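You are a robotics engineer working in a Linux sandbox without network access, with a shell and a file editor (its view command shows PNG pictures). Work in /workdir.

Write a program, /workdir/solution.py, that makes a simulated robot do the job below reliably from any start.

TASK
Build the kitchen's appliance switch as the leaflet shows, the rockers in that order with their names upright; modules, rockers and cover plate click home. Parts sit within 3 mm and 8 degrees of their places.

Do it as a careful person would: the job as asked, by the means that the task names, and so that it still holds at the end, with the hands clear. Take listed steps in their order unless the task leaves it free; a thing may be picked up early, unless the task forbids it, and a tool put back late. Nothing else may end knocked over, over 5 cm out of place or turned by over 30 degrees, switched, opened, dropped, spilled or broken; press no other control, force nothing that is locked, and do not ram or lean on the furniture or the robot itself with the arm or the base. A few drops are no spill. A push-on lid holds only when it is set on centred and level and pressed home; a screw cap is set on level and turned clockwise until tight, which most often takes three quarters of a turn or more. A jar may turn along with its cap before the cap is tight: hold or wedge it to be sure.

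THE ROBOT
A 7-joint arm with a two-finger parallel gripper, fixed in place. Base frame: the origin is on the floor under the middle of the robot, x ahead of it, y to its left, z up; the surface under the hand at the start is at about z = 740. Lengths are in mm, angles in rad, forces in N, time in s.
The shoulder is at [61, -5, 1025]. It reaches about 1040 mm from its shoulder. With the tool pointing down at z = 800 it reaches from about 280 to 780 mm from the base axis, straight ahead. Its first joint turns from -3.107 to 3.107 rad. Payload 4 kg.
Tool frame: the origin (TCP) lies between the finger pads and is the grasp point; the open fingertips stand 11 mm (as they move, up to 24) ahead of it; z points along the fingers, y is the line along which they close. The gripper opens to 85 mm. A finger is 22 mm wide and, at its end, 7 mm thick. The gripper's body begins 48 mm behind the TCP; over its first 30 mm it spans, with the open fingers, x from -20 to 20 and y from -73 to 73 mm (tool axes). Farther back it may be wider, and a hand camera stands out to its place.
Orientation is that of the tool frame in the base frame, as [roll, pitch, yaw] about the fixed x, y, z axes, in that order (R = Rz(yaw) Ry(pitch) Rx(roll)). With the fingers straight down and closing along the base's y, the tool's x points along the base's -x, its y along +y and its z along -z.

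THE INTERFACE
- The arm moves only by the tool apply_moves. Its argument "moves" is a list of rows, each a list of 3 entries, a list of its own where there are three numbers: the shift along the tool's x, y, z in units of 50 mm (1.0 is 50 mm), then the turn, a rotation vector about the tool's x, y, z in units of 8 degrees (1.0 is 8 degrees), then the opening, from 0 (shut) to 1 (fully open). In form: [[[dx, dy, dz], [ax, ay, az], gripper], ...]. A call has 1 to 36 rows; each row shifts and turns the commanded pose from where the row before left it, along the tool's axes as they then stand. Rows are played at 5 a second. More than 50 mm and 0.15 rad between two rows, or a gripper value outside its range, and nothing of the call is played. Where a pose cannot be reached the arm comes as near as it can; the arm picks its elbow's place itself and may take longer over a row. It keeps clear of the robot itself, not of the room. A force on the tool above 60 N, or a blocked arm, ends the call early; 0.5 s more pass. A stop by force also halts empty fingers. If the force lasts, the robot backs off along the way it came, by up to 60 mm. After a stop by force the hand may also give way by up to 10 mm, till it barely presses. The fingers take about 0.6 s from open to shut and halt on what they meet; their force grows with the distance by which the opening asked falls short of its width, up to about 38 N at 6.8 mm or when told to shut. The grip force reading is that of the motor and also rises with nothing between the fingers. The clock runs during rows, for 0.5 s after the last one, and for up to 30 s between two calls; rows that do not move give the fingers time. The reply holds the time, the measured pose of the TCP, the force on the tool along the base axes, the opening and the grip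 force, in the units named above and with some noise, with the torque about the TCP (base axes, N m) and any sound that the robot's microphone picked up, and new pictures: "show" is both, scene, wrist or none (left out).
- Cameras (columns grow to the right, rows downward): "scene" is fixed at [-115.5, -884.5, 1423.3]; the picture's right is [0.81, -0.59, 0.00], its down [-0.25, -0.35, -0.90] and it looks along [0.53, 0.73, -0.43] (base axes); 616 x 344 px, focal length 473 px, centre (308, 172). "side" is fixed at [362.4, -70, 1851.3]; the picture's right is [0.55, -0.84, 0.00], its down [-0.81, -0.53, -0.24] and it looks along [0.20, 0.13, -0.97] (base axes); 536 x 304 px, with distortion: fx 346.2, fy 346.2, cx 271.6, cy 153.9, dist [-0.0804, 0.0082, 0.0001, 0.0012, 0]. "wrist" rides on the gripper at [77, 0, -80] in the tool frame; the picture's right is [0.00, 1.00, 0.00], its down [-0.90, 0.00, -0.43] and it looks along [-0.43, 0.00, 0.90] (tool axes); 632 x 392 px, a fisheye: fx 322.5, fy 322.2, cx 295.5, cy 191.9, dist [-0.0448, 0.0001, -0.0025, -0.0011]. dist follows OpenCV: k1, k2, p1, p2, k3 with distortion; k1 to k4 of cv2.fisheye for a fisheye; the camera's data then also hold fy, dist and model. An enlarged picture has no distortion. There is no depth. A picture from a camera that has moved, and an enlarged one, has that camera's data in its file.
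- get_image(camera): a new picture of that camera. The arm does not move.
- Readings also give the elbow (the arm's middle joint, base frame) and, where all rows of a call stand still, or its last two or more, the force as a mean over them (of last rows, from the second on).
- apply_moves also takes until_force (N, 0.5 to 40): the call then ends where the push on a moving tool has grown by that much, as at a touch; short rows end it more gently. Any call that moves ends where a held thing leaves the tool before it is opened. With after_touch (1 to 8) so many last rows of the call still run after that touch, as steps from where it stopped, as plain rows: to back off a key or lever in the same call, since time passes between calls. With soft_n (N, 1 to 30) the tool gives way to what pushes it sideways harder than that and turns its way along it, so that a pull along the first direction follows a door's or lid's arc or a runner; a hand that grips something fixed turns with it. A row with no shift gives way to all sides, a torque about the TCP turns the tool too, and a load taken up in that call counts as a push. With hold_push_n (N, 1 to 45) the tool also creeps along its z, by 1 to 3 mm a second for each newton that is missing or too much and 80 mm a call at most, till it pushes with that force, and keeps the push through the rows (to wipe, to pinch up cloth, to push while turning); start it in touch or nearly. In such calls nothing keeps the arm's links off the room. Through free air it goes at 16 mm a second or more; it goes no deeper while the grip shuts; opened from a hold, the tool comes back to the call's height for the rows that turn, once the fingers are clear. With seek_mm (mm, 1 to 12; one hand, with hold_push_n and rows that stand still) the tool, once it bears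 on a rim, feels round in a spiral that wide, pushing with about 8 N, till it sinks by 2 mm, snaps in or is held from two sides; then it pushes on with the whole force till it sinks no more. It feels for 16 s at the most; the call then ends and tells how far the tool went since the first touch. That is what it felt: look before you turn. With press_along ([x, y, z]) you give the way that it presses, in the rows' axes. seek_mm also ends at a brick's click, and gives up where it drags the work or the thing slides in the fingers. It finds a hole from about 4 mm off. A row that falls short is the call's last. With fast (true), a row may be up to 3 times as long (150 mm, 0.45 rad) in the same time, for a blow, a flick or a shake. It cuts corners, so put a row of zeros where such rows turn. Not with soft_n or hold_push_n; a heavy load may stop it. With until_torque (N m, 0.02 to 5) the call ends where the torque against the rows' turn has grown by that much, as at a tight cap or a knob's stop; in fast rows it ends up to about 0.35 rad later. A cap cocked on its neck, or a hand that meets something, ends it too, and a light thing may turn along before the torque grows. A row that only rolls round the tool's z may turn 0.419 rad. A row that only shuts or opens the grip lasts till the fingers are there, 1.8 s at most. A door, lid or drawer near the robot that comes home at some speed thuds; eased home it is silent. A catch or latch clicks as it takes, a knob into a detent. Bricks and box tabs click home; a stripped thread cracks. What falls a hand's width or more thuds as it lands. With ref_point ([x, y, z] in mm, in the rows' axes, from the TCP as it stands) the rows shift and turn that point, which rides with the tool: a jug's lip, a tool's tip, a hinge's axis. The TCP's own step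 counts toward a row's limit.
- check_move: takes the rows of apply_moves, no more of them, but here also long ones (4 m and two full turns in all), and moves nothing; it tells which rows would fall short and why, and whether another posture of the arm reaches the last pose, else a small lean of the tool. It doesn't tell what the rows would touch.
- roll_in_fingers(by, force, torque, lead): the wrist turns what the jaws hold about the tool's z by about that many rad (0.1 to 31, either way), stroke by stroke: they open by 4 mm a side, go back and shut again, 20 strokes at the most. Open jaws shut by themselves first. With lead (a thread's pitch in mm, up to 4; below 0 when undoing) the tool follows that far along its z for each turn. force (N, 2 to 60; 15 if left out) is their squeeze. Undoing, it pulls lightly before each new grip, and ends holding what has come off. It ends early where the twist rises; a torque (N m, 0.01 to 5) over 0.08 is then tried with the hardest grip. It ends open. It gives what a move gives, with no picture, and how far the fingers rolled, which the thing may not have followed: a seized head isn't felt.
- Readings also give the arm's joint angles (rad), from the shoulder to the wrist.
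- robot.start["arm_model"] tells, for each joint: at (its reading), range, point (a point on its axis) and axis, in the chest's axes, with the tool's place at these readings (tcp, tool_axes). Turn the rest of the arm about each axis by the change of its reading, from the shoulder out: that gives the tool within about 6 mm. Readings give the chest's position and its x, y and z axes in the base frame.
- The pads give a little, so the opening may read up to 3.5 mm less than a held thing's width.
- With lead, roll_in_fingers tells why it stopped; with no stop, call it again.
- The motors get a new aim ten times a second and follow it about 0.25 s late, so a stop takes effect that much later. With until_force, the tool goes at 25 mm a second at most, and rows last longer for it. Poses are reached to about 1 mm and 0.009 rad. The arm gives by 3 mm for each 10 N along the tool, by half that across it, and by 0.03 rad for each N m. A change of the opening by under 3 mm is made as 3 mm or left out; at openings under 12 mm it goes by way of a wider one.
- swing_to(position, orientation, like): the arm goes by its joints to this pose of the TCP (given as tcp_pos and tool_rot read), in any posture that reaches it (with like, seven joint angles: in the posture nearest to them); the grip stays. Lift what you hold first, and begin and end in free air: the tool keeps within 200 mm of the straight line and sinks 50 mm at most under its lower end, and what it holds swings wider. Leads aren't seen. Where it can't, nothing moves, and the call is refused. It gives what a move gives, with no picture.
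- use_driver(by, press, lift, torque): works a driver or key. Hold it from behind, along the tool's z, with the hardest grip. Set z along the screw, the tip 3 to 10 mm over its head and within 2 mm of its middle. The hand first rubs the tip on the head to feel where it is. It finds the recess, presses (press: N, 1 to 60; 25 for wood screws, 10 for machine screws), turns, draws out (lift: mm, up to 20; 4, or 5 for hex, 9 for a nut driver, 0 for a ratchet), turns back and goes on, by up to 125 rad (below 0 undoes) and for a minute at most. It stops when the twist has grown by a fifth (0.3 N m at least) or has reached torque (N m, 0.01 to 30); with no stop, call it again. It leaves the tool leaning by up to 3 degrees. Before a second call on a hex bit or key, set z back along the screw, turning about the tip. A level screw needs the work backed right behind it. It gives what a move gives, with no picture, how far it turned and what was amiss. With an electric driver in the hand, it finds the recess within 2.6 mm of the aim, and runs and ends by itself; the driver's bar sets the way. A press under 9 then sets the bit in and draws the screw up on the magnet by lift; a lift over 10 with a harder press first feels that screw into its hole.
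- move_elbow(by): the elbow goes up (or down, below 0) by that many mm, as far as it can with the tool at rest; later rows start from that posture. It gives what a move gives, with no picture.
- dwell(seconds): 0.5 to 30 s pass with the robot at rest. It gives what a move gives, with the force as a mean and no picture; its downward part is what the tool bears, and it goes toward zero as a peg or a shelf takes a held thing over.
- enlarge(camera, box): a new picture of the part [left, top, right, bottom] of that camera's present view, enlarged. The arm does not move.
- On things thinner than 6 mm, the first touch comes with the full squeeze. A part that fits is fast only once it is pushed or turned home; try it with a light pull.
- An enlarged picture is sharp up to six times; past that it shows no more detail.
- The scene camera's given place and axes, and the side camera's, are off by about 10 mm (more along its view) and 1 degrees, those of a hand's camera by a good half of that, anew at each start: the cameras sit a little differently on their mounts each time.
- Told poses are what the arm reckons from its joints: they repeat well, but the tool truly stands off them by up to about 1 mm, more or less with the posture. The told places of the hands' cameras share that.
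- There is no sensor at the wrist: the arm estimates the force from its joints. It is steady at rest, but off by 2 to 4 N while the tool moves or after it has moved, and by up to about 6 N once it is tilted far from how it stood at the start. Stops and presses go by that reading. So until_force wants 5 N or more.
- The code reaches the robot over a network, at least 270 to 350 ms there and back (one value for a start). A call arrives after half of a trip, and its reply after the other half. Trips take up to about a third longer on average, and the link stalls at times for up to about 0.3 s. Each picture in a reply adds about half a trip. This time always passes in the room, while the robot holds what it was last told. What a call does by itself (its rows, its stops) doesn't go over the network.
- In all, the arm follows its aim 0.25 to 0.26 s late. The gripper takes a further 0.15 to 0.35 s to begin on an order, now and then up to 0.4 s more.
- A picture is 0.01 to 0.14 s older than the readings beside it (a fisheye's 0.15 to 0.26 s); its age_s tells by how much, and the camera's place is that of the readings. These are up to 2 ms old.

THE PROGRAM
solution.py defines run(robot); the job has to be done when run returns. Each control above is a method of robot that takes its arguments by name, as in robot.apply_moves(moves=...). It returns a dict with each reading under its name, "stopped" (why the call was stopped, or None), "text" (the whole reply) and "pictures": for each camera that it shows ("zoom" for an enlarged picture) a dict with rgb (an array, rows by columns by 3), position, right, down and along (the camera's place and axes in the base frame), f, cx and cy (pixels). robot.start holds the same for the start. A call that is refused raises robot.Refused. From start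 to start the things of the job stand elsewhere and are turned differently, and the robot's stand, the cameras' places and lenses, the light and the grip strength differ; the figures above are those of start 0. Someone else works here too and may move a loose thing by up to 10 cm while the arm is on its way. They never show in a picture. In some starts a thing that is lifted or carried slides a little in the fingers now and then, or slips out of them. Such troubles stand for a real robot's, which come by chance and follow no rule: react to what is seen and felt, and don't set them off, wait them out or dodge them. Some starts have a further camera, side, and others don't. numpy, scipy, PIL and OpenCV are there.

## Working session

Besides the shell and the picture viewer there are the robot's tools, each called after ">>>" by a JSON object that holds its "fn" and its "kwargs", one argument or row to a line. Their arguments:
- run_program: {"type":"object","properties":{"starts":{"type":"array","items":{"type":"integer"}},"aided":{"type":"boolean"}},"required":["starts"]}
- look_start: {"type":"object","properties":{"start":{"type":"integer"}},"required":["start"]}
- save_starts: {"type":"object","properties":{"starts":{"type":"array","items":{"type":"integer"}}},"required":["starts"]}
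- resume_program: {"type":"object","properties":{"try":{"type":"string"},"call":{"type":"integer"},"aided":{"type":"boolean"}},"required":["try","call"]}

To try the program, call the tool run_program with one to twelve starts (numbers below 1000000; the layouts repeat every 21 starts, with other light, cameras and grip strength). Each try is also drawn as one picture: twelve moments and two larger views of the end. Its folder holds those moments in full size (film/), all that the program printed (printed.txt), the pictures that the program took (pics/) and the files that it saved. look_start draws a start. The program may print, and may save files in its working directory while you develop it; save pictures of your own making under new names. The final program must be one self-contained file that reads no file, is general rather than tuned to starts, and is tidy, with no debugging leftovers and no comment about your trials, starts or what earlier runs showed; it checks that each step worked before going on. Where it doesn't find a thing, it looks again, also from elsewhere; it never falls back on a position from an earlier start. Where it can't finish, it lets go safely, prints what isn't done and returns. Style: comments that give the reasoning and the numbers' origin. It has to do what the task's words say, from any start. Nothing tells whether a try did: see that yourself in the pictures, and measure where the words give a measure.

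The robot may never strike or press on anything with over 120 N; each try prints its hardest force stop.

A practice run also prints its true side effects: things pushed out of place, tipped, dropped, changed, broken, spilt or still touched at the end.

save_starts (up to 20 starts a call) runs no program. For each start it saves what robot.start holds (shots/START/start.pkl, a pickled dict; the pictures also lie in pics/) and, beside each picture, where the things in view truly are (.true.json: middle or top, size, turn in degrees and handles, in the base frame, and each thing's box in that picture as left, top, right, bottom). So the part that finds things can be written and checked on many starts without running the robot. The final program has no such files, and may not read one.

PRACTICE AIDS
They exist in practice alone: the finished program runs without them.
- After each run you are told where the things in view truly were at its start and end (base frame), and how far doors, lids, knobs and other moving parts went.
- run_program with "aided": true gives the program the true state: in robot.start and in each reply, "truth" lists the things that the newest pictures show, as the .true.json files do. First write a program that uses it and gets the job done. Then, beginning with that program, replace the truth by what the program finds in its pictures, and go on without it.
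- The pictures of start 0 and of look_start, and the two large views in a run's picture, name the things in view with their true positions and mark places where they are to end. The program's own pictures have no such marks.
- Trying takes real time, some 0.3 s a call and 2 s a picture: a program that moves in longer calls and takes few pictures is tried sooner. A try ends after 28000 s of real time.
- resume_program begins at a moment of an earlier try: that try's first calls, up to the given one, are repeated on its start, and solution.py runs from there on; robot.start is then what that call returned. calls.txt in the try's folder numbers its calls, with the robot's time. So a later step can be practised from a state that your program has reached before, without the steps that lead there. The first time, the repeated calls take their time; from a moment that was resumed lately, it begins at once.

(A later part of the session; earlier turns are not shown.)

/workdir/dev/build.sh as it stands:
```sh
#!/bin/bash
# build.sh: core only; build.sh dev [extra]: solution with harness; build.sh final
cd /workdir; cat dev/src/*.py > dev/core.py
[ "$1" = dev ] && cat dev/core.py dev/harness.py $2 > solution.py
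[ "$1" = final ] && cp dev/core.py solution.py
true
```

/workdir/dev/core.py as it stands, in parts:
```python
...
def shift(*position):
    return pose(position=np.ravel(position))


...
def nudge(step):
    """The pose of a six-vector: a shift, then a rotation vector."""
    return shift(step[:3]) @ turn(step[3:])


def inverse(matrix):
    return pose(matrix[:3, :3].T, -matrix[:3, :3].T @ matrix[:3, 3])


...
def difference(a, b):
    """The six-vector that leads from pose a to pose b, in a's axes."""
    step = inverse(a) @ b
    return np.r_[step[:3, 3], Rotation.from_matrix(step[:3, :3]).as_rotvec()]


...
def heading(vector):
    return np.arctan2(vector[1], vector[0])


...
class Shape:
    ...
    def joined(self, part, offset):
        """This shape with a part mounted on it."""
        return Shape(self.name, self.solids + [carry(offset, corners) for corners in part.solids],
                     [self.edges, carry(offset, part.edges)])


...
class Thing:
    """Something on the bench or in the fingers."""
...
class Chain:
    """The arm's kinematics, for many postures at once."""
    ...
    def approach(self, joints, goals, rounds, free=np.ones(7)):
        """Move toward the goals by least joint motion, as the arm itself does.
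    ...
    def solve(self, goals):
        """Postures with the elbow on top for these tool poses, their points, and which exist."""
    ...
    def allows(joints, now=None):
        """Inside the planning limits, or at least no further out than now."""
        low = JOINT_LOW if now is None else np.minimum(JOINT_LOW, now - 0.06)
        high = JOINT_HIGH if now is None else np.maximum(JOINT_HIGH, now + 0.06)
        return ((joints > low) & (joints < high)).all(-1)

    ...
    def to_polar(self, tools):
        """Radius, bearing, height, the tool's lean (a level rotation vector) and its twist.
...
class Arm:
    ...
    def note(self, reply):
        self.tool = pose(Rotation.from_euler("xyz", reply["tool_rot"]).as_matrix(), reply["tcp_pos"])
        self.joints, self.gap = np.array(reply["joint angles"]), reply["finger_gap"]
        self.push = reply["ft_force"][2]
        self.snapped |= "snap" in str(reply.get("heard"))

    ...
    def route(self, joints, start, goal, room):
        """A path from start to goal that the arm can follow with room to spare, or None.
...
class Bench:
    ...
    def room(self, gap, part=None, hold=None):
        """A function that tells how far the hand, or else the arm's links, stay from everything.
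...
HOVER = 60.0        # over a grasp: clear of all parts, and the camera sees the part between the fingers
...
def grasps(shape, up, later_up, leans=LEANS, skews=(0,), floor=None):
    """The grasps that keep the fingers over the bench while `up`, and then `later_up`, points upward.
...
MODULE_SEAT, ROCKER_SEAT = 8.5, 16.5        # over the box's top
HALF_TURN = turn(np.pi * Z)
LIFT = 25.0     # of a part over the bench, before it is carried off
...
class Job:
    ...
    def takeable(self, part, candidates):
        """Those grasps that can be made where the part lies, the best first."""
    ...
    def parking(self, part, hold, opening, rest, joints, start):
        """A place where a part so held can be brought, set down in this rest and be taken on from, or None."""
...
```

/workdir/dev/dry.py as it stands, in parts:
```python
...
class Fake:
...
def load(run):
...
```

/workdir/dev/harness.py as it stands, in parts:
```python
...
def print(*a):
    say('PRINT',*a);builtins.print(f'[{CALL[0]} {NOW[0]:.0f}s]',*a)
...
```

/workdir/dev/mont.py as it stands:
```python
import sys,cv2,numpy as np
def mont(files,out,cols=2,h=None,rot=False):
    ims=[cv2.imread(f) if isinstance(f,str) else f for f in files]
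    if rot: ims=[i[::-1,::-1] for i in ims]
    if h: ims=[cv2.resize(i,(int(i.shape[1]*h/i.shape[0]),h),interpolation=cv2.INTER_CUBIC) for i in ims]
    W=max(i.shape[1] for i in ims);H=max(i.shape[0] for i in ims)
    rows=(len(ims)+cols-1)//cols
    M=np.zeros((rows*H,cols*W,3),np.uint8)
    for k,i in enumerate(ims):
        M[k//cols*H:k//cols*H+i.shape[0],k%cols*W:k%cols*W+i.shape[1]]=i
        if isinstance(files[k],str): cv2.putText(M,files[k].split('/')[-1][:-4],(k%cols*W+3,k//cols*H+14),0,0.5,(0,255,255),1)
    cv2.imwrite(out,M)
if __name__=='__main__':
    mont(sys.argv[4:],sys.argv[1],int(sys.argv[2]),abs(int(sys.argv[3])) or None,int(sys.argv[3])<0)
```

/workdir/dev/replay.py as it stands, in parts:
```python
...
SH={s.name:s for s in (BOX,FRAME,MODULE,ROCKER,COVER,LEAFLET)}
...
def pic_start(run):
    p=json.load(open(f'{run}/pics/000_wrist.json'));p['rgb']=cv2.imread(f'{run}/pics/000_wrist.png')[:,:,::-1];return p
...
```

```bash
cd /workdir && cat dev/src/70_job.py
```

```text
# ---------------------------------------------------------------- the job

# How far over its seat a part first meets its guides, and how far over it the
# part may stay until it is pressed (1.3 mm, and as much again for the measuring).
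ENTRY = {FRAME: 7.5, MODULE: 27.0, ROCKER: 5.0, COVER: 11.0}
PROUD = 2.8
MODULE_SEAT, ROCKER_SEAT = 8.5, 16.5        # over the box's top
HALF_TURN = turn(np.pi * Z)
LIFT = 25.0     # of a part over the bench, before it is carried off
EMPTY = 8.0     # a gap under this holds nothing: no part is thinner than 12 mm where it is held


class Job:
    def __init__(self, robot):
        self.robot, self.arm = robot, Arm(robot)
        self.bench, self.chain = Bench(robot, self.arm), self.arm.chain
        self.box = None         # with all that is mounted on it
        self.anchor = None      # the box's pose as calibrated; it is screwed to the bench
        self.seats = {}         # for a part's name, the poses on the box that it may end in
        self.grasp = self.origin = None     # how the held part was taken, and where it lay

    # ---- getting about

    def travel(self, goal, opening=None):
        arm, bench = self.arm, self.bench
        room = bench.room(max(arm.gap, opening or 0), bench.held, bench.hold)
        path = arm.route(arm.joints, arm.aim, goal, room)
        if path is None:
            raise Trouble("there is no free way there")
        arm.follow(path, opening)
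        arm.lift_elbow()

    def look_at(self, point, distance, twists=(0, 90, -90)):
        """Bring the camera this far from the point, with the shut fingers out of its way; whether it got there."""
        bearing, room = heading(point - self.chain.hub), self.bench.room(0)
        for twist in twists:
            # With the camera outward, a lean of 25 degrees lets it look straight down.
            for lean in (25, 12, 40, 0, 55) if twist == 0 else (0, 12, 25, -12):
                tool = self.chain.from_polar([0, bearing, 0, 0, -lean * DEG, twist * DEG])[0]
                tool[:3, 3] += point - carry(tool @ self.bench.seat, [0, -0.05 * distance, distance])
                if self.bench.possible(tool[None], room, 20)[0]:
                    try:
                        self.travel(tool, 0)
                        return True
                    except Trouble:
                        continue
        return False

    def lookouts(self, near=None):
        """Go from one high view to the next, the nearest to that point first; each covers about 600 x 1200 mm."""
        fans = [[(680, 0), (680, 45), (680, -45)],
                [(r, side * b) for r, b in ((370, 20), (370, 70), (530, 25), (850, 22), (700, 80)) for side in (1, -1)]]
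        for fan in fans:
            points = [self.chain.hub + [r * np.cos(b * DEG), r * np.sin(b * DEG), self.bench.level] for r, b in fan]
            while points:
                here = self.arm.tool[:3, 3] if near is None else near
                point = points.pop(int(np.argmin(length(np.array(points) - here))))
                if self.look_at(point, 490):
                    yield

    # ---- getting to know the bench

    def find_box_and_leaflet(self):
        bench = self.bench
        for _ in self.lookouts(self.chain.hub + [680, 0, 0]):
            view = bench.scan([BOX])
            if bench.named("box"):
                break
        else:
            raise Trouble("the box is nowhere to be seen")
        self.box = bench.named("box")[0]
        bench.find_leaflet(view)
        for x, y, twist in itertools.product((0, 150, -150), (170, 320), (0, 90, -90)):
            if bench.named("leaflet"):
                return
            if self.look_at(carry(self.box.place, [x, y, -52]), 490, (twist,)):
                bench.find_leaflet(bench.scan([]))
        raise Trouble("the leaflet is nowhere to be seen")

    def calibrate(self):
        """See the box from several sides to find the camera's mount, and touch it for its height."""
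        bench, sightings = self.bench, []
        twist = self.chain.twists(self.box.place[None] @ DOWN)[0] / DEG
        twists = sorted([twist, twist - np.copysign(180, twist)], key=lambda t: abs(t - self.arm.joints[6] / DEG))
        for distance, twist in ((270, twists[0]), (330, 0), (270, twists[1]), (300, 45), (300, -45)):
            if len(sightings) < 3 and self.look_at(self.box.middle, distance, (twist,)):
                seen = Thing(BOX, self.box.place)
                view = bench.track(seen, flat_spread(10, 0.03), reach=20, angle=0.06, instead=self.box)
                if view:
                    sightings.append((view.told, inverse(view.camera) @ seen.place))
        if len(sightings) < 3:
            raise Trouble("the box could not be measured")
        bench.calibrate(sightings)
        # With 45 mm between them, the fingertips come down on the box's two long walls.
        tool = self.over(self.box.place, 45)
        self.travel(shift(0, 0, 20) @ tool, 45)
        if not self.arm.feel(shift(0, 0, -15) @ tool, 6, 10):
            raise Trouble("the box is not where it was seen")
        level = carry(self.arm.tool, fingertip(self.arm.gap) * Z)[2] - BOX.rests[0][2, 3]
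        self.arm.rise(40)
        bench.calibrate(sightings, level)
        bench.doubt, self.anchor = 1.0, self.box.place

    def over(self, place, gap):
        """The handier tool pose that has the fingertips at this place, closing along its y."""
        tools = np.array([place @ side @ DOWN @ shift(0, 0, -fingertip(gap)) for side in (np.eye(4), HALF_TURN)])
        twists = self.chain.twists(tools)
        return tools[np.argmin(np.abs(twists - self.arm.joints[6]) + 9 * (np.abs(twists) > 2.5))]

    def read_leaflet(self):
        for distance, twist in itertools.product((400, 490), (0, 90, -90)):
            leaflet = self.bench.named("leaflet")[0]
            if self.look_at(carry(leaflet.place, [40, -40, 0]), distance, (twist,)):
                self.bench.find_leaflet(self.bench.scan([]))
                order = self.bench.read_order()
                if order:
                    return order
        raise Trouble("the leaflet could not be read")

    def loose(self, name):
        return [thing for thing in self.bench.named(name) if thing.loose]

    def survey(self, enough, near=None):
        """Look over the bench until `enough` holds."""
        for _ in self.lookouts(near):
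            self.bench.scan()
            if enough():
                return

    # ---- planning

    def takeable(self, part, candidates):
        """Those grasps that can be made where the part lies, the best first."""
        found = []
        for opening in {grasp.opening for grasp in candidates}:
            group = [grasp for grasp in candidates if grasp.opening == opening]
            tools = np.array([column(part.place @ grasp.tool) for grasp in group])
            good = self.bench.possible(tools.reshape(-1, 4, 4), self.bench.room(opening)).reshape(len(group), -1)
            twists = np.abs(self.chain.twists(tools[:, 0]))
            found += [(grasp.cost + 0.15 * twist, grasp) for grasp, fine, twist in zip(group, good.all(1), twists) if fine]
        return [grasp for _, grasp in sorted(found, key=lambda entry: entry[0])]

    def seatings(self, part):
        """The (grasp, seat) pairs that take an upright part straight to a seat, the best first."""
        if part.up[2] < 0.95:
            return []
        pairs = list(itertools.product(self.takeable(part, seating_grasps(part.shape)), self.seats[part.name]))
        if not pairs:
            return []
        picks = self.chain.twists(np.array([part.place @ grasp.tool for grasp, _ in pairs]))
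        hovers = np.array([self.anchor @ shift(0, 0, self.headroom(part, seat)) @ seat @ grasp.tool
                           for grasp, seat in pairs])
        good = self.bench.possible(hovers, self.bench.room(pairs[0][0].opening, part))
        turns = np.abs(self.chain.twists(hovers) - picks) + np.abs(picks - self.arm.joints[6])
        return [pairs[i] for i in np.argsort([grasp.cost for grasp, _ in pairs] + 0.1 * turns) if good[i]]

    def headroom(self, part, seat):
        """How far over its seat a part is clear of all that is built so far."""
        return self.box.shape.corners[:, 2].max() - carry(seat, part.shape.corners)[:, 2].min() + 12

    def parking(self, part, hold, opening, rest, joints, start):
        """A place where a part so held can be brought, set down in this rest and be taken on from, or None."""
        bench = self.bench
        free = bench.free_map(part)
        radii = length(CELLS - self.chain.hub[:2])
        spots = CELLS[::4, ::4][((free > 45) & (radii > 380) & (radii < 680))[::4, ::4]]
        if not len(spots):
            return None
        # Short ways are best, and at 520 mm out the hand can lean most ways.
        costs = (length(spots - part.middle[:2]) + length(spots - self.box.middle[:2])
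                 + 2 * np.abs(length(spots - self.chain.hub[:2]) - 520)) / 500
        goals = np.array([bench.resting(rest, spot, yaw) for spot in spots for yaw in np.arange(0, 360, 20) * DEG])
        outline = part.shape.points[::8] @ goals[:, :2, :3].transpose(0, 2, 1) + goals[:, None, :2, 3]
        space = sample(free, (outline - CELLS[0, 0]) / CELL).min(1)
        tools = goals @ inverse(hold)
        costs = np.repeat(costs, 18) + 0.3 * np.abs(self.chain.twists(tools) - joints[6]) - np.minimum(space, 70) / 50
        order = np.argsort(costs)[space[np.argsort(costs)] > 28]
        room, place, tried = bench.room(opening, part), part.place, 0
        try:
            for first in range(0, len(order), 60):
                batch = order[first:first + 60]
                for i in batch[bench.possible(tools[batch], room, 3)][:3]:
                    part.place, tried = goals[i], tried + 1
                    onward = (self.seatings(part) if part.up[2] > 0.95
                              else self.takeable(part, grasps(part.shape, part.up, Z)))
                    if onward and bench.possible(column(tools[i]), room, 3).all() and self.arm.route(
                            joints, start, shift(0, 0, LIFT) @ tools[i], bench.room(opening, part, hold)):
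                        return goals[i]
                if tried > 24:
                    return None
        finally:
            part.place = place
        return None

    def relocation(self, part):
        """A grasp and a rest that bring the part nearer to being seated: upright if that can be, or None."""
        arm = self.arm
        rests = sorted(part.shape.rests, key=lambda rest: -round(rest[2, 2]) - 0.5 * (rest[2, :3] @ part.up))
        options = [(rest, (0,)) for rest in rests if rest[2, 2] > (0.9 if part.up[2] > 0.95 else -0.9)]
        for rest, skews in options + [(rest, SKEWS) for rest in rests if rest[2, :3] @ part.up > 0.95]:
            for grasp in self.takeable(part, grasps(part.shape, part.up, rest[2, :3], skews=skews))[:4]:
                tool = part.place @ grasp.tool
                if arm.route(arm.joints, arm.aim, shift(0, 0, HOVER) @ tool, self.bench.room(grasp.opening)):
                    lifted = shift(0, 0, LIFT) @ tool
                    joints = self.chain.solve(lifted[None])[0][0]
                    if self.parking(part, inverse(grasp.tool), grasp.opening, rest, joints, lifted) is not None:
                        return grasp, rest
        return None

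    # ---- handling

    def take(self, part, grasp):
        arm, bench = self.arm, self.bench
        self.travel(shift(0, 0, HOVER) @ part.place @ grasp.tool, grasp.opening)
        # Someone may have moved the part, or a neighbour, while the arm was on its way.
        bench.scan()
        view = bench.track(part) if part in bench.things else None
        if not view or label(view, part.shape, part.place) != part.name or view.marked(part.shape, part.place) < 0:
            bench.forget(part)
            bench.scan()
            raise Trouble(f"the {part.name} is no longer where it was")
        tool = part.place @ grasp.tool
        if not bench.possible(column(tool), bench.room(grasp.opening), 0.5).all():
            raise Trouble(f"the {part.name} must be taken another way")
        arm.follow(line(arm.aim, shift(0, 0, HOVER - 10) @ tool) + [shift(0, 0, HOVER - 15) @ tool])
        if arm.feel(tool) and arm.tool[2, 3] > tool[2, 3] + 2.5:
            raise Trouble(f"the fingers met something over the {part.name}")
        arm.grip(0)
        if not (EMPTY < arm.gap < grasp.opening - 3 if grasp.skew else abs(arm.gap - grasp.width + 0.5) < 3):
            arm.grip(grasp.opening)
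            raise Trouble(f"the fingers did not close on the {part.name}")
        bench.held, bench.hold = part, inverse(grasp.tool)
        self.grasp, self.origin = grasp, part.place
        arm.rise(LIFT)

    def regard(self):
        """Measure how the part sits in the fingers, for it can slide and turn between the pads; whether it was seen."""
        arm, bench = self.arm, self.bench
        part = bench.held
        part.place = arm.tool @ bench.hold
        if arm.gap < EMPTY:
            raise Trouble(f"the {part.name} slipped out")
        if self.grasp.skew or not bench.track(part, flat_spread(0.5, 0.015), arm.tool[:3, [2, 0, 1]], 7, 0.4):
            return False
        bench.hold = inverse(arm.tool) @ part.place
        return True

    def let_go(self, height):
        arm, bench = self.arm, self.bench
        bench.held.place = arm.tool @ bench.hold
        bench.held = bench.hold = None
        arm.grip(self.grasp.opening)
        arm.rise(height)

    def park(self, rest):
        """Set the held part down on a free spot, or else where it came from."""
        arm, bench = self.arm, self.bench
        part = bench.held
        self.regard()
        goal = self.parking(part, bench.hold, self.grasp.opening, rest, arm.joints, arm.aim)
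        if goal is None:
            goal = self.origin
        self.travel(shift(0, 0, LIFT) @ goal @ inverse(bench.hold))
        self.regard()
        tool = goal @ inverse(bench.hold)
        arm.go(shift(0, 0, 12) @ tool)
        arm.feel(shift(0, 0, -2) @ tool, 6, 15)
        self.let_go(HOVER)
        part.place = goal
        if not bench.track(part, angle=0.2 + abs(self.grasp.skew)):
            bench.forget(part)
            bench.scan()

    def fetch(self, name):
        """Take a part of this name from above, after setting it upright within reach; gives its seat."""
        for _ in range(6):
            if not self.loose(name):
                self.survey(lambda: self.loose(name), self.arm.tool[:3, 3])
            parts = sorted(self.loose(name), key=lambda part: length(part.middle - self.box.middle) - 999 * part.up[2])
            if not parts:
                raise Trouble(f"no {name} can be found")
            # If none can be taken, another part that lies close to one is put aside.
            others = [other for part in parts for other in self.bench.things
                      if other.loose and other.name != name and other.distance(part.middle[None])[0] < part.shape.radius + 60]
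            for part in parts + others:
                pairs = self.seatings(part) if part.name == name else []
                if pairs:
                    self.take(part, pairs[0][0])
                    return pairs[0][1]
                plan = self.relocation(part)
                if plan:
                    self.take(part, plan[0])
                    self.park(plan[1])
                    break
            else:
                for part in parts:
                    self.bench.forget(part)
                raise Trouble(f"no {name} can be reached")
        raise Trouble(f"the {name} will not stand where it can be taken")

    def locate_box(self):
        """The arm stands up to 1 mm off its told pose; seen from here, the box seems to have moved by that."""
        self.box.place = self.anchor
        view = self.bench.close_view(self.box, 2)
        place, share, _ = view.fit(self.box.shape, self.anchor, [1, 1, 0.5, 0.003, 0.003, 0.005], reach=2.5)
        if share > 0.5 and apart(BOX, place, self.anchor) < 3:
            self.box.place = place

    def set_in(self, seat):
        """Lower the held part onto its seat and let go."""
        arm, bench = self.arm, self.bench
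        part = bench.held
        headroom, entry = self.headroom(part, seat), ENTRY[part.shape]

        def tool(height):
            return shift(0, 0, height) @ self.box.place @ seat @ inverse(bench.hold)

        self.travel(tool(headroom))
        for _ in range(3):
            # Part and box are measured from one pose, so the errors of arm and camera cancel.
            if not self.regard():
                raise Trouble(f"the {part.name} cannot be made out in the fingers")
            if tip_corners(inverse(bench.hold), arm.gap)[:, 2].min() < -0.5 or bench.hold[2, 2] > -0.95:
                raise Trouble(f"the {part.name} has slid too far in the fingers")
            self.locate_box()
            arm.go(tool(headroom - 2))
            if not arm.feel(tool(entry + 6)):
                # Friction keeps the tool about 1 mm off its aim, the same way all through a descent.
                offset = nudge(difference(arm.tool, arm.aim) * [1, 1, 0, 0.5, 0.5, 0.5])
                above, below = tool(entry + 3) @ offset, tool(-3) @ offset
                arm.play(line(arm.aim, above, 3) + line(above, below, 3), until_force=8)
            height = arm.tool[2, 3] - tool(0)[2, 3]
            if arm.gap > EMPTY and (arm.snapped or height < PROUD):
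                return self.let_go(22)
            arm.rise(headroom - height)
        raise Trouble(f"the {part.name} does not go in")

    def press(self, part, seat):
        """Press the part with the fingertips, harder step by step, until it snaps."""
        arm = self.arm
        # On the cover the tips bear on the two rails beside its window.
        gap = 42 if part.shape is COVER else 0
        top = seat @ shift(0, 0, part.shape.corners[:, 2].max())
        tool = self.over(self.box.place @ top, gap)
        arm.follow(line(arm.aim, shift(0, 0, 10) @ tool), gap)
        arm.feel(shift(0, 0, -4) @ tool, 6, 10)

        def proud():
            return carry(arm.tool, fingertip(arm.gap) * Z)[2] - (self.anchor @ top)[2, 3]

        # Higher than this it is caught on something, and force would not help.
        if proud() < PROUD + 1:
            for force in (18, 27, 36, 45):
                if not arm.snapped:
                    arm.play([arm.aim] * 8, hold_push_n=force)
            if not arm.snapped:
                # The reading may be 4 N too high; the arm gives by 3 mm for each further 10 N.
                arm.play([shift(0, 0, -3) @ arm.aim] * 3)
        home = arm.snapped or abs(proud()) < 0.6
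        arm.rise(70)
        if not home:
            raise Trouble(f"the {part.name} did not click home")

    def inspect(self, part):
        """The frame gives no click, so see that it lies flat on its pins."""
        self.arm.rise(35)
        self.locate_box()
        seat = part.place
        if not self.bench.track(part, flat_spread(3, 0.03), reach=5, angle=0.05) or apart(part.shape, part.place, seat) > 2:
            raise Trouble(f"the {part.name} does not lie on its pins")

    def mount(self, name):
        """Bring a part of this name to its seat; whatever goes wrong on the way, look and begin again."""
        for _ in range(8):
            try:
                seat = self.fetch(name)
                part, self.arm.snapped = self.bench.held, False
                self.set_in(seat)
                part.place = self.box.place @ seat
                if part.shape is FRAME:
                    self.inspect(part)
                elif not self.arm.snapped:
                    self.press(part, seat)
                self.bench.forget(part)
                self.box.shape = self.box.shape.joined(part.shape, seat)
                return
            except Trouble as trouble:
                print(f"Trying again: {trouble}.")
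                self.recover()
        raise Trouble(f"the {name} could not be mounted")

    def recover(self):
        """Get the fingers empty and the arm into a posture from which it can go on."""
        arm, bench = self.arm, self.bench
        arm.rise(30)
        if bench.held and arm.gap < EMPTY:
            bench.forget(bench.held)
            bench.held = bench.hold = None
        elif bench.held:
            try:
                self.park(max(bench.held.shape.rests, key=lambda rest: rest[2, :3] @ bench.held.up))
            except Trouble:
                self.put_down()
        if not self.chain.allows(arm.joints):
            arm.unwind(bench.level + 380)

    def put_down(self):
        """The last resort: lower what is held until it bears on something, and let go."""
        arm = self.arm
        if self.bench.held:
            arm.feel(shift(0, 0, self.bench.level - arm.aim[2, 3]) @ arm.aim)
            self.bench.forget(self.bench.held)
            self.let_go(HOVER)

    def check(self, order):
        """Look at the finished switch; the names of the parts that are not as they should be."""
        if not self.look_at(self.box.middle, 250):
            return []
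        self.locate_box()
        view, wrong = self.bench.close_view(self.box, 2), []
        for name, shape in [(f"{colour} rocker", ROCKER) for colour in order] + [("cover", COVER)]:
            seat = self.box.place @ self.seats[name][0]
            place = view.fit(shape, seat, flat_spread(1), reach=2)[0]
            if label(view, shape, place) != name or view.marked(shape, place) < 0 or apart(shape, place, seat) > 3:
                wrong.append(name)
        return wrong

    def build(self, undone):
        """Do the leaflet's steps in their order, and strike each from the list as it is done."""
        self.find_box_and_leaflet()
        self.calibrate()
        order = self.read_leaflet()
        self.seats = {"frame": [np.eye(4), HALF_TURN], "cover": [np.eye(4), HALF_TURN],
                      "module": [shift(0, 0, MODULE_SEAT)],
                      **{f"{colour} rocker": [shift(x, 0, ROCKER_SEAT)] for x, colour in zip(WINDOWS, order)}}
        self.survey(lambda: sum(thing.loose for thing in self.bench.things) >= 12)
        self.mount("frame")
        undone.remove("frame")
        for x in WINDOWS:
            self.seats["module"] = [shift(x, 0, MODULE_SEAT) @ side for side in (np.eye(4), HALF_TURN)]
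            self.mount("module")
        undone.remove("modules")
        for colour in order:
            self.mount(f"{colour} rocker")
        undone.remove("rockers")
        self.mount("cover")
        undone[:] = self.check(order)


def run(robot):
    job, undone = Job(robot), ["frame", "modules", "rockers", "cover"]
    try:
        job.build(undone)
    except Trouble as trouble:
        print(f"Giving up: {trouble}.")
        job.put_down()
    print(f"Not done: {', '.join(undone)}." if undone else "The switch is built.")
```

```bash
cd /workdir && cat dev/harness.py dev/dry.py dev/log.py dev/replay.py; ls runs; nproc; free -g
```

```text
# ======== dev harness (never in the final file)
import pickle, time as _time, traceback, builtins
LOG=[];TXT=open('dev.txt','w');CALL=[0];NOW=[0.0]
def say(*a):
    TXT.write(f'[{CALL[0]:3d} {NOW[0]:6.1f}] '+' '.join(str(x) for x in a)+'\n');TXT.flush()
def r1(a,n=1): return np.round(np.asarray(a,float),n).tolist()
def p6(M): return r1(M[:3,3])+r1(Rotation.from_matrix(M[:3,:3]).as_euler('xyz',degrees=True))
def print(*a):
    say('PRINT',*a);builtins.print(f'[{CALL[0]} {NOW[0]:.0f}s]',*a)
class Proxy:
    def __init__(s,robot): s.r=robot;s.start=robot.start;s.Refused=robot.Refused
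    def __getattr__(s,name):
        def f(**k):
            CALL[0]+=1;r=getattr(s.r,name)(**k);NOW[0]=r.get('time_s',NOW[0])
            if 'tcp_pos' in r:
                o={a:b for a,b in k.items() if a!='moves'}
                say('   ',name,len(k.get('moves',[])),o or '','tcp',r['tcp_pos'],'F',r['ft_force'],'gap',r['finger_gap'],r['finger_force'],r.get('heard',''),r['stopped'] or '','q',r1(r['joint angles'],2) if len(k.get('moves',[]))>6 else '')
            LOG.append(('call',CALL[0],name,k,{a:b for a,b in r.items() if a!='pictures'}))
            return r
        return f
BUILT=[];_joined=Shape.joined
def joined(s,part,offset): BUILT.append((part.name,offset));return _joined(s,part,offset)
Shape.joined=joined
def world(b): return dict(things=[(t.shape.name,t.name,t.place.copy(),t.loose) for t in b.things],built=list(BUILT),level=b.level,mount=b.mount.copy(),doubt=b.doubt,gap=b.arm.gap,tool=b.arm.tool.copy(),held=b.things.index(b.held) if b.held in b.things else None,hold=b.hold)
def hook(cls,name,after):
    f=getattr(cls,name)
    def g(self,*a,**k):
        pre=world(self) if cls is Bench else None
        if cls is Bench and name=='track': pre['guess']=a[0].place.copy();pre['index']=[i for i,t in enumerate(self.things) if t is k.get('instead',a[0])]
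        t=_time.process_time()
        if cls is Job and name in('take','park','set_in','press','mount','survey','recover','put_down'): say('>',name,[getattr(x,'name',x) for x in a if isinstance(x,(str,Thing))])
        r=f(self,*a,**k);after(self,a,k,r,pre,round(_time.process_time()-t,2));return r
    setattr(cls,name,g)
FITS=[]
_fit=View.fit
def fit(self,*a,**k):
    r=_fit(self,*a,**k);FITS.append(r);return r
View.fit=fit
def share_of(place): 
    s=[round(f[1],2) for f in FITS if f[0] is place] or [round(max(f[1] for f in FITS),2) if FITS else None];FITS.clear();return s[0]
def a_rec(b,a,k,r,pre,t):
    say('recognise',[s.name for s in a[0]],r1(a[1],0),'->',r and r.name,r and p6(r.place),share_of(r and r.place),t)
    LOG.append(('recognise',CALL[0],pre,[s.name for s in a[0]],a[1],r and (r.shape.name,r.name,r.place)))
def a_track(b,a,k,r,pre,t):
    d=difference(pre['guess'],a[0].place)
    say('track',a[0].name,bool(r),'moved',r1(d[:3],2),r1(d[3:]/DEG),share_of(a[0].place),t)
    LOG.append(('track',CALL[0],pre,a[0].shape.name,a[1:],{x:y for x,y in k.items() if x!='instead'},a[0].place.copy() if r else None))
hook(Bench,'recognise',a_rec);hook(Bench,'track',a_track)
hook(Bench,'scan',lambda b,a,k,r,pre,t:(say('scan',len(pre['things']),'->',len(b.things),t),LOG.append(('scan',CALL[0],pre,world(b)))))
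hook(Bench,'calibrate',lambda b,a,k,r,pre,t:say('calibrate',r1(difference(np.eye(4),b.mount)*[1,1,1,1e3,1e3,1e3]),'level',round(b.level,2),p6(b.named('box')[0].place),[r1(difference(b.named('box')[0].place,x@b.mount@y)*[1,1,1,1e3,1e3,1e3]) for x,y in a[0]]))
hook(Bench,'find_leaflet',lambda b,a,k,r,pre,t:say('leaflet',[p6(x.place) for x in b.named('leaflet')],share_of(None),t))
hook(Bench,'read_order',lambda b,a,k,r,pre,t:say('order',r,t))
for n in ('take','park','set_in','press','mount','survey','recover','put_down'): hook(Job,n,lambda *a:None)
hook(Job,'relocation',lambda j,a,k,r,pre,t:say('relocation',a[0].name,r and ('cost',round(r[0].cost,2),'w',r[0].width,'lean',round(np.degrees(np.arccos(-(a[0].place@r[0].tool)[2,2])))),t))
hook(Job,'locate_box',lambda j,a,k,r,pre,t:(say('locate',r1(difference(j.anchor,FITS[-1][0])*[1,1,1,1e3,1e3,1e3]),round(FITS[-1][1],2),FITS[-1][2],t),LOG.append(('locate',CALL[0],world(j.bench),j.anchor)),FITS.clear()))
JOB=[]
_init=Job.__init__
def init(self,robot): _init(self,robot);JOB.append(self)
Job.__init__=init
_run=run
def run(robot):
    try: (globals().get('dev_run') or _run)(Proxy(robot))
    except Exception: print(traceback.format_exc()[-900:])
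    finally:
        b=JOB[0].bench
        pickle.dump(dict(log=LOG,world=world(b),bare=b.bare,start={a:b for a,b in robot.start.items() if a!='pictures'},lens={a:b for a,b in robot.start['pictures']['wrist'].items() if a!='rgb'}),open('log.pkl','wb'))
        builtins.print('calls',CALL[0],'t',NOW[0],'cpu',round(_time.process_time()))
"""Kinematic dry run of the job on a known world."""
import pickle,sys,time;sys.path.insert(0,'dev')
import core
from core import *
from replay import SH
class Fake:
    def __init__(s,start):
        s.start=start;s.ch=Chain(start);s.q=np.array(start['joint angles']);s.T=s.ch.forward(s.q[None])[0][0];s.gap=85;s.t=0;s.width=None;s.elbows=0;s.worst=0
        start['tcp_pos']=s.T[:3,3].tolist();start['tool_rot']=Rotation.from_matrix(s.T[:3,:3]).as_euler('xyz').tolist()
    def reply(s,**k):
        T=s.ch.forward(s.q[None])[0][0]
        return dict({'tcp_pos':T[:3,3],'tool_rot':Rotation.from_matrix(T[:3,:3]).as_euler('xyz'),'joint angles':s.q,'finger_gap':s.gap,'ft_force':[0,0,0],'stopped':None},**k)
    def apply_moves(s,moves,**k):
        assert 0<len(moves)<=36
        for d,a,g in moves:
            assert length(np.array(d))<=1 and length(np.array(a))*8*DEG<=.15,(d,a)
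            for i in range(2):
                s.q=s.ch.approach(s.q[None],(s.T@nudge(np.r_[np.array(d)*50,np.array(a)*8*DEG]*(i+1)/2))[None],4)[0][0]
            s.T=s.T@nudge(np.r_[np.array(d)*50,np.array(a)*8*DEG]);s.gap=max(g*85,s.width or 0)
        s.t+=.2*len(moves)+.85
        return s.reply(heard='snap' if 'hold_push_n' in k else '')
    def move_elbow(s,by):
        s.elbows+=1;s.t+=2.5;s.q=s.ch.solve(s.T[None])[0][0];return s.reply()
    Refused=KeyError
    def swing_to(s,position,orientation,like): s.q=np.array(like);s.T=s.ch.forward(s.q[None])[0][0];s.elbows+=100;return s.reply()
class V:
    def __init__(s,t): s.t=t
    def marked(s,*a): return 1
def dry(start,things,verbose=False):
    r=Fake(start);j=Job(r);b=j.bench;b.things=things;b.doubt=1;j.box=b.named('box')[0];ev=[]
    c=carry(inverse(j.box.place),np.insert(CELLS,2,740,-1));b.bare=(np.abs(c[...,0])<600)&(c[...,1]<390)&(c[...,1]>-330)
    b.scan=lambda *a:None;b.track=lambda t,*a,**k:V(t);j.anchor=j.box.place;j.locate_box=lambda:None;j.check=lambda o:[];core.label=lambda v,*a:v.t.name
    j.find_box_and_leaflet=j.calibrate=lambda:j.look_at(j.box.middle,400);j.read_leaflet=lambda:list(HUES);j.survey=lambda *a:None
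    take,let_go=j.take,j.let_go
    def t2(part,g):
        lean=np.degrees(np.arccos(np.clip(-(part.place@g.tool)[2,2],-1,1)));sk=abs(np.degrees(g.skew))
        if lean>2 or abs(g.tool[1,1])<.9: ev.append(f"{part.name[:3]}@{length(part.middle[:2]-j.chain.hub[:2]):.0f}:{lean:.0f}"+(f"s{sk:.0f}" if sk>1 else '')+('xyz'[np.abs(g.tool[:3,1]).argmax()] if abs(g.tool[1,1])<.9 else ''))
        r.width=g.width;take(part,g)
    def l2(h): r.width=None;let_go(h)
    j.take,j.let_go=t2,l2
    core.print=lambda *a:ev.append('!'+' '.join(a))
    t=time.time()
    try: j.build(['frame','modules','rockers','cover']);res='ok'
    except Trouble as e: res='FAIL '+str(e)
    ev=[e for i,e in enumerate(ev) if i==0 or e!=ev[i-1]]
    return f'{res} sim {r.t:.0f} cpu {time.time()-t:.0f} elbow {r.elbows} '+' '.join(ev)
def load(run):
    from replay import pic_start
    D=pickle.load(open(run+'/log.pkl','rb'));st=dict(D['start'],pictures=dict(wrist=pic_start(run)))
    th=[]
    for sh,name,place,loose in D['world']['things']:
        if sh=='frame' and place[2,2]<0: place=place@shift(0,0,8)@turn(np.pi*X)
        th.append(Thing(SH[sh],place,name))
    n=int(run.split('start')[1])%21
    for sh,name,x,y,yaw in {4:[('cover','cover',440,58,18)],7:[('cover','cover',424,-77,-117)],10:[('rocker','yellow rocker',370,-168,141)]}.get(n,[]):
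        if not any(t.name==name for t in th): th.append(Thing(SH[sh],shift(x,y,740)@turn(yaw*DEG*Z),name))
    for t in th: t.place=shift(0,0,740-D['world']['level'])@t.place
    return st,th
RUNS=['007_start0','007_start1']+[f'009_start{i}' for i in range(2,12)]
if __name__=='__main__':
    for a in sys.argv[1:] or RUNS: print(a[9:],dry(*load('runs/'+a)),flush=True)
"""log.py RUN from to : compact log"""
import sys,re
a,b=int(sys.argv[2]),int(sys.argv[3])
for l in open(f'runs/{sys.argv[1]}/dev.txt'):
    m=re.match(r'\[ *(\d+) +([\d.]+)\]\s+(.*)',l)
    if m and a<=int(m[1])<=b:
        t=m[3].replace('apply_moves','mv').replace("'",'').replace(', ',',').replace('np.float64','');t=re.sub(r'stopped in row (\d+): the force on the tool changed.*?( q|$)',r'TOUCH\1\2',t);t=re.sub(r' q *$','',t)
        if len(sys.argv)<5 or re.search(sys.argv[4],t): print(m[1],m[2].split('.')[0],t[:175])
"""Offline replay of logged recognise/track calls."""
import pickle,sys,json,glob;sys.path.insert(0,'dev')
from core import *
from mont import mont
SH={s.name:s for s in (BOX,FRAME,MODULE,ROCKER,COVER,LEAFLET)}
import functools
@functools.cache
def files(run):
    calls=[e[1] for e in pickle.load(open(run+'/log.pkl','rb'))['log'] if e[0]=='call' and e[2] in('enlarge','get_image')]
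    fs=sorted((f for f in glob.glob(f'{run}/pics/*.json') if '/000_' not in f),key=lambda f:int(f.split('/')[-1].split('_')[0]))
    return dict(zip(calls[::-1],fs[::-1]))
def pic(run,n):
    f=files(run)[n];p=json.load(open(f));p['rgb']=cv2.imread(f[:-5]+'.png')[:,:,::-1];return p
class R:
    def __init__(s,run,D,n): s.start=dict(D['start'],pictures=dict(wrist=pic_start(run)));s.run,s.n=run,n
    def enlarge(s,**k): return dict(pictures=dict(zoom=pic(s.run,s.n)))
    def get_image(s,**k): return dict(pictures=dict(wrist=pic(s.run,s.n)))
def pic_start(run):
    p=json.load(open(f'{run}/pics/000_wrist.json'));p['rgb']=cv2.imread(f'{run}/pics/000_wrist.png')[:,:,::-1];return p
def bench(run,D,n,w):
    r=R(run,D,n);a=Arm(r);b=Bench(r,a);a.gap=w['gap'];a.tool=w['tool'];b.level,b.mount,b.doubt=w['level'],w['mount'],w['doubt']
    for sh,name,place,loose in w['things']:
        t=Thing(SH[sh],place,name);t.loose=loose;b.things.append(t)
    for sh,off in w.get('built',[]): b.things[0].shape=b.things[0].shape.joined(SH[sh],off)
    if w['held'] is not None: b.held,b.hold=b.things[w['held']],w['hold']
    z=b.zoom
    def zoom(*x,**k): b.last=z(*x,**k);return b.last
    b.zoom=zoom
    return b
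def draw(v,shape,place,txt=''):
    im=(255*(v.rgb[:,:,::-1]/255.)**.65).astype(np.uint8).copy()
    if place is not None:
        pts,px,nm=v.outline(shape,place);o,c=v.ridges(px,nm,4);g=(c*np.exp(-.5*(o/1.2)**2)).max(1)
        for u,k in zip(px,g): cv2.circle(im,tuple(int(a*16) for a in u),26,(0,255,0) if k>.4 else (0,0,255),-1,cv2.LINE_AA,4)
    cv2.putText(im,txt,(5,22),0,.7,(0,255,255),2);return im
def redo(run,D,e):
    b=bench(run,D,e[1],e[2])
    if e[0]=='recognise':
        t=b.recognise([SH[s] for s in e[3]],e[4]);return b,t
    t=b.things[e[2]['index'][0]];k=dict(e[5])
    if not np.allclose(t.place,e[2]['guess']): k['instead']=t;t=Thing(t.shape,e[2]['guess'],t.name)
    return b,(t if b.track(t,*e[4],**k) else None)
if __name__=='__main__':
    run='runs/'+sys.argv[1];D=pickle.load(open(run+'/log.pkl','rb'));want=[int(a) for a in sys.argv[2:]];ims=[]
    for e in D['log']:
        if e[0] in('recognise','track') and e[1] in want:
            b,t=redo(run,D,e);ims.append(draw(b.last,t and t.shape,t and t.place,f'{e[1]} {t and t.name}'))
            print(e[1],e[0],t and (t.name,t.place[:3,3].round(1),t.up.round(2)))
    mont(ims,'dev/a.png',3 if len(ims)<7 else 4,632 if len(ims)<4 else 460)
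003_start0
004_start0
005_start0
006_start0
006_start1
006_start10
006_start11
006_start2
006_start3
006_start4
006_start5
006_start6
006_start7
006_start8
006_start9
007_start0
007_start1
008_start1
009_start10
009_start11
009_start2
009_start3
009_start4
009_start5
009_start6
009_start7
009_start8
009_start9
010_start0
010_start1
011_start1
011_start2
011_start3
011_start4
2
               total        used        free      shared  buff/cache   available
Mem:               3           0           3           0           0           3
Swap:              0           0           0
```

```bash
cd /workdir && grep -n "> take\|relocation\|PRINT\|> park\|> mount" runs/011_start4/dev.txt | head -60; python3 - <<'E'
import pickle,sys;sys.path.insert(0,'dev')
from core import *
D=pickle.load(open('runs/011_start4/log.pkl','rb'))
for t in D['world']['things']: print(t[1],t[2][:3,3].round(0),t[2][2,:3].round(2),round(np.degrees(heading(t[2][:,0]))),t[3])
print(Chain(D['start']).hub)
E
```

```text
52:[ 45  103.8] > mount ['frame']
53:[ 45  103.8] > take ['frame']
74:[ 64  138.6] > mount ['module']
75:[ 64  138.6] relocation module ('cost', np.float64(0.2), 'w', 42.0, 'lean', 0) 0.48
76:[ 64  138.6] > take ['module']
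84:[ 71  153.2] > park []
93:[ 79  167.1] relocation module ('cost', np.float64(0.2), 'w', 42.0, 'lean', 0) 1.11
94:[ 79  167.1] > take ['module']
102:[ 86  178.9] > park []
111:[ 94  188.3] relocation module ('cost', np.float64(0.2), 'w', 42.0, 'lean', 0) 1.08
112:[ 94  188.3] > take ['module']
120:[101  200.1] > park []
129:[109  209.2] relocation module ('cost', np.float64(0.19), 'w', 42.0, 'lean', 0) 1.06
130:[109  209.2] > take ['module']
138:[116  221.0] > park []
147:[124  230.2] relocation module ('cost', np.float64(0.2), 'w', 42.0, 'lean', 0) 1.06
148:[124  230.2] > take ['module']
156:[131  242.3] > park []
165:[139  251.9] relocation module ('cost', np.float64(0.2), 'w', 42.0, 'lean', 0) 1.15
166:[139  251.9] > take ['module']
174:[146  263.9] > park []
183:[154  273.1] PRINT Trying again: the module will not stand where it can be taken.
186:[155  275.1] relocation module ('cost', np.float64(0.2), 'w', 42.0, 'lean', 0) 0.2
187:[155  275.1] > take ['module']
195:[162  285.3] > park []
204:[170  294.6] relocation module ('cost', np.float64(0.2), 'w', 42.0, 'lean', 0) 1.0
205:[170  294.6] > take ['module']
213:[177  306.3] > park []
222:[185  315.7] relocation module ('cost', np.float64(0.2), 'w', 42.0, 'lean', 0) 1.11
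223:[185  315.7] > take ['module']
231:[192  327.4] > park []
240:[200  336.7] relocation module ('cost', np.float64(0.2), 'w', 42.0, 'lean', 0) 1.13
241:[200  336.7] > take ['module']
249:[207  348.6] > park []
258:[215  357.9] relocation module ('cost', np.float64(0.2), 'w', 42.0, 'lean', 0) 1.02
259:[215  357.9] > take ['module']
267:[222  369.8] > park []
276:[230  378.9] relocation module ('cost', np.float64(0.2), 'w', 42.0, 'lean', 0) 1.03
277:[230  378.9] > take ['module']
285:[237  390.4] > park []
294:[245  399.4] PRINT Trying again: the module will not stand where it can be taken.
297:[246  401.6] relocation module ('cost', np.float64(0.2), 'w', 42.0, 'lean', 0) 1.02
298:[246  401.6] > take ['module']
306:[253  412.5] > park []
315:[261  421.6] relocation module ('cost', np.float64(0.2), 'w', 42.0, 'lean', 0) 1.03
316:[261  421.6] > take ['module']
324:[268  433.6] > park []
333:[276  442.7] relocation module ('cost', np.float64(0.2), 'w', 42.0, 'lean', 0) 1.02
334:[276  442.7] > take ['module']
342:[283  454.8] > park []
351:[291  463.9] relocation module ('cost', np.float64(0.19), 'w', 42.0, 'lean', 0) 0.99
352:[291  463.9] > take ['module']
360:[298  475.3] > park []
369:[306  484.5] relocation module ('cost', np.float64(0.2), 'w', 42.0, 'lean', 0) 1.01
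370:[306  484.5] > take ['module']
378:[313  496.0] > park []
387:[321  505.7] relocation module ('cost', np.float64(0.2), 'w', 42.0, 'lean', 0) 1.11
388:[321  505.7] > take ['module']
396:[328  517.5] > park []
405:[336  526.6] PRINT Trying again: the module will not stand where it can be taken.
box [650.  81. 792.] [-0. -0.  1.] -90 False
leaflet [841. 110. 746.] [-0. -0.  1.] -92 False
module [ 566. -125.  752.] [-1.    0.    0.06] -39 True
orange rocker [ 671. -110.  741.] [0.   0.01 1.  ] -139 True
red rocker [760.  83. 741.] [-0.    0.01  1.  ] -89 True
yellow rocker [751.  -5. 741.] [-0.  0.  1.] -153 True
module [511. 320. 751.] [1.   0.   0.06] 10 True
module [730. 346. 752.] [1.   0.   0.06] 72 True
module [624. 403. 752.] [ 1.   -0.    0.06] 131 True
green rocker [ 792. -152.  741.] [ 0. -0.  1.] -52 True
blue rocker [ 864. -296.  741.] [-0. -0.  1.] 86 True
module [508. 482. 752.] [1.   0.   0.06] 101 True
cover [441.  59. 741.] [ 0. -0.  1.] -162 True
[ 6.01e+01 -1.20e-02  0.00e+00]
```

```bash
cd /workdir && cat > dev/t_loop.py <<'E'
import sys;sys.path.insert(0,'dev')
from dry import *
from replay import pic_start
def job_at(run,call):
    D=pickle.load(open(f'runs/{run}/log.pkl','rb'));st=dict(D['start'],pictures=dict(wrist=pic_start('runs/'+run)))
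    w=[(e[3] if e[0]=='scan' else e[2]) for e in D['log'] if e[0] in('scan','track') and e[1]>call][0]
    rep=[e[4] for e in D['log'] if e[0]=='call' and e[1]<=call and 'joint angles' in e[4]][-1]
    r=Fake(dict(st));j=Job(r);b=j.bench;j.arm.note(rep);j.arm.aim=j.arm.tool;r.q=j.arm.joints;r.T=j.arm.tool
    for sh,name,place,loose in w['things']:
        t=Thing(SH[sh],place,name);t.loose=loose;b.things.append(t)
    for sh,off in w['built']: b.things[0].shape=b.things[0].shape.joined(SH[sh],off)
    b.level,b.doubt,b.bare=w['level'],1,D['bare'];j.box=b.things[0];j.anchor=j.box.place
    j.seats={'module':[shift(-50,0,MODULE_SEAT),shift(-50,0,MODULE_SEAT)@HALF_TURN]}
    return j
if __name__=='__main__':
    j=job_at('011_start4',79);b=j.bench;arm=j.arm
    part=[t for t in b.things if t.name=='module'][0];print(part.place[:3,3],arm.joints)
    for g in j.takeable(part,grasps(part.shape,part.up,Z)):
        tool=part.place@g.tool;q=j.chain.solve(tool[None])[0][0]
        rt=arm.route(arm.joints,arm.aim,shift(0,0,HOVER)@tool,b.room(g.opening))
        lifted=shift(0,0,LIFT)@tool;jt=j.chain.solve(lifted[None])[0][0]
        pk=j.parking(part,inverse(g.tool),g.opening,part.shape.rests[0],jt,lifted)
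        print(round(g.cost,2),g.width,g.opening,j.chain.to_polar(tool[None])[0].round(2),q.round(2),bool(rt),pk is not None)
E
dev/build.sh; python3 dev/t_loop.py
```

```text
[ 564.25194053 -124.5354181   752.15993339] [-0.105  0.74   0.244  1.531 -0.213  0.908 -0.286]
1.08 42.0 56 [ 5.2782e+02 -2.5000e-01  7.6615e+02  2.6000e-01  5.5000e-01 -4.5000e-01] [-0.37  1.28 -0.04  0.69 -0.16  1.74 -0.32] False True
1.38 42.0 49 [ 5.2782e+02 -2.5000e-01  7.6615e+02  2.6000e-01  5.5000e-01 -4.5000e-01] [-0.37  1.28 -0.04  0.69 -0.16  1.74 -0.32] False True
```

```bash
cd /workdir && cat > /tmp/t.py <<'E'
import sys;sys.path.insert(0,'dev')
from t_loop import *
j=job_at('011_start4',79);b=j.bench;arm=j.arm
part=[t for t in b.things if t.name=='module'][0]
g=j.takeable(part,grasps(part.shape,part.up,Z))[0]
tool=shift(0,0,HOVER)@part.place@g.tool
print(j.chain.solve(tool[None])[0].round(2), j.chain.to_polar(np.array([arm.aim,tool])).round(2))
def reh(joints,path,room):
    tools = np.array([a @ nudge(difference(a, b) * share) for a, b in zip(path, path[1:]) for share in (0, 0.5)]+ path[-1:])
    free=room(tools,None);postures=joints[None];sk=[]
    for i,t in enumerate(tools):
        postures,points,met=j.chain.approach(postures,t[None],3);sk.append(points[0])
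        if not (met&j.chain.allows(postures,joints))[0]: print('lim',i,len(tools),postures.round(2),met);return False
    print(free.min().round(),free[[0,-1]].round(),room(None,np.array(sk)).min().round(),room(None,np.array(sk))[-1].round(),postures.round(2))
arm.rehearse=reh
arm.route(arm.joints,arm.aim,tool,b.room(g.opening))
E
python3 /tmp/t.py | head -12
```

```text
[[-0.37  1.21 -0.04  0.68 -0.17  1.84 -0.34]] [[ 5.2172e+02 -2.5000e-01  8.2840e+02  0.0000e+00  1.0000e-02 -4.6000e-01]
 [ 5.2782e+02 -2.5000e-01  8.2615e+02  2.6000e-01  5.5000e-01 -4.5000e-01]]
lim 10 13 [[-0.32  1.2   0.15  0.68 -0.31  1.85 -0.28]] [ True]
lim 13 25 [[-0.3   1.3   0.17  0.37 -0.31  1.89 -0.35]] [ True]
lim 20 23 [[-0.32  1.2   0.15  0.68 -0.31  1.85 -0.28]] [ True]
lim 10 17 [[-0.32  1.2   0.15  0.68 -0.31  1.86 -0.28]] [ True]
lim 13 25 [[-0.3   1.3   0.17  0.36 -0.31  1.89 -0.36]] [ True]
lim 20 23 [[-0.32  1.2   0.15  0.68 -0.31  1.85 -0.28]] [ True]
lim 14 21 [[-0.32  1.16  0.16  0.64 -0.32  1.94 -0.29]] [ True]
lim 13 25 [[-0.31  1.29  0.18  0.26 -0.32  2.   -0.38]] [ True]
lim 22 25 [[-0.32  1.2   0.17  0.68 -0.32  1.85 -0.27]] [ True]
lim 15 27 [[-0.3   1.06  0.18  0.68 -0.32  1.95 -0.3 ]] [ True]
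```

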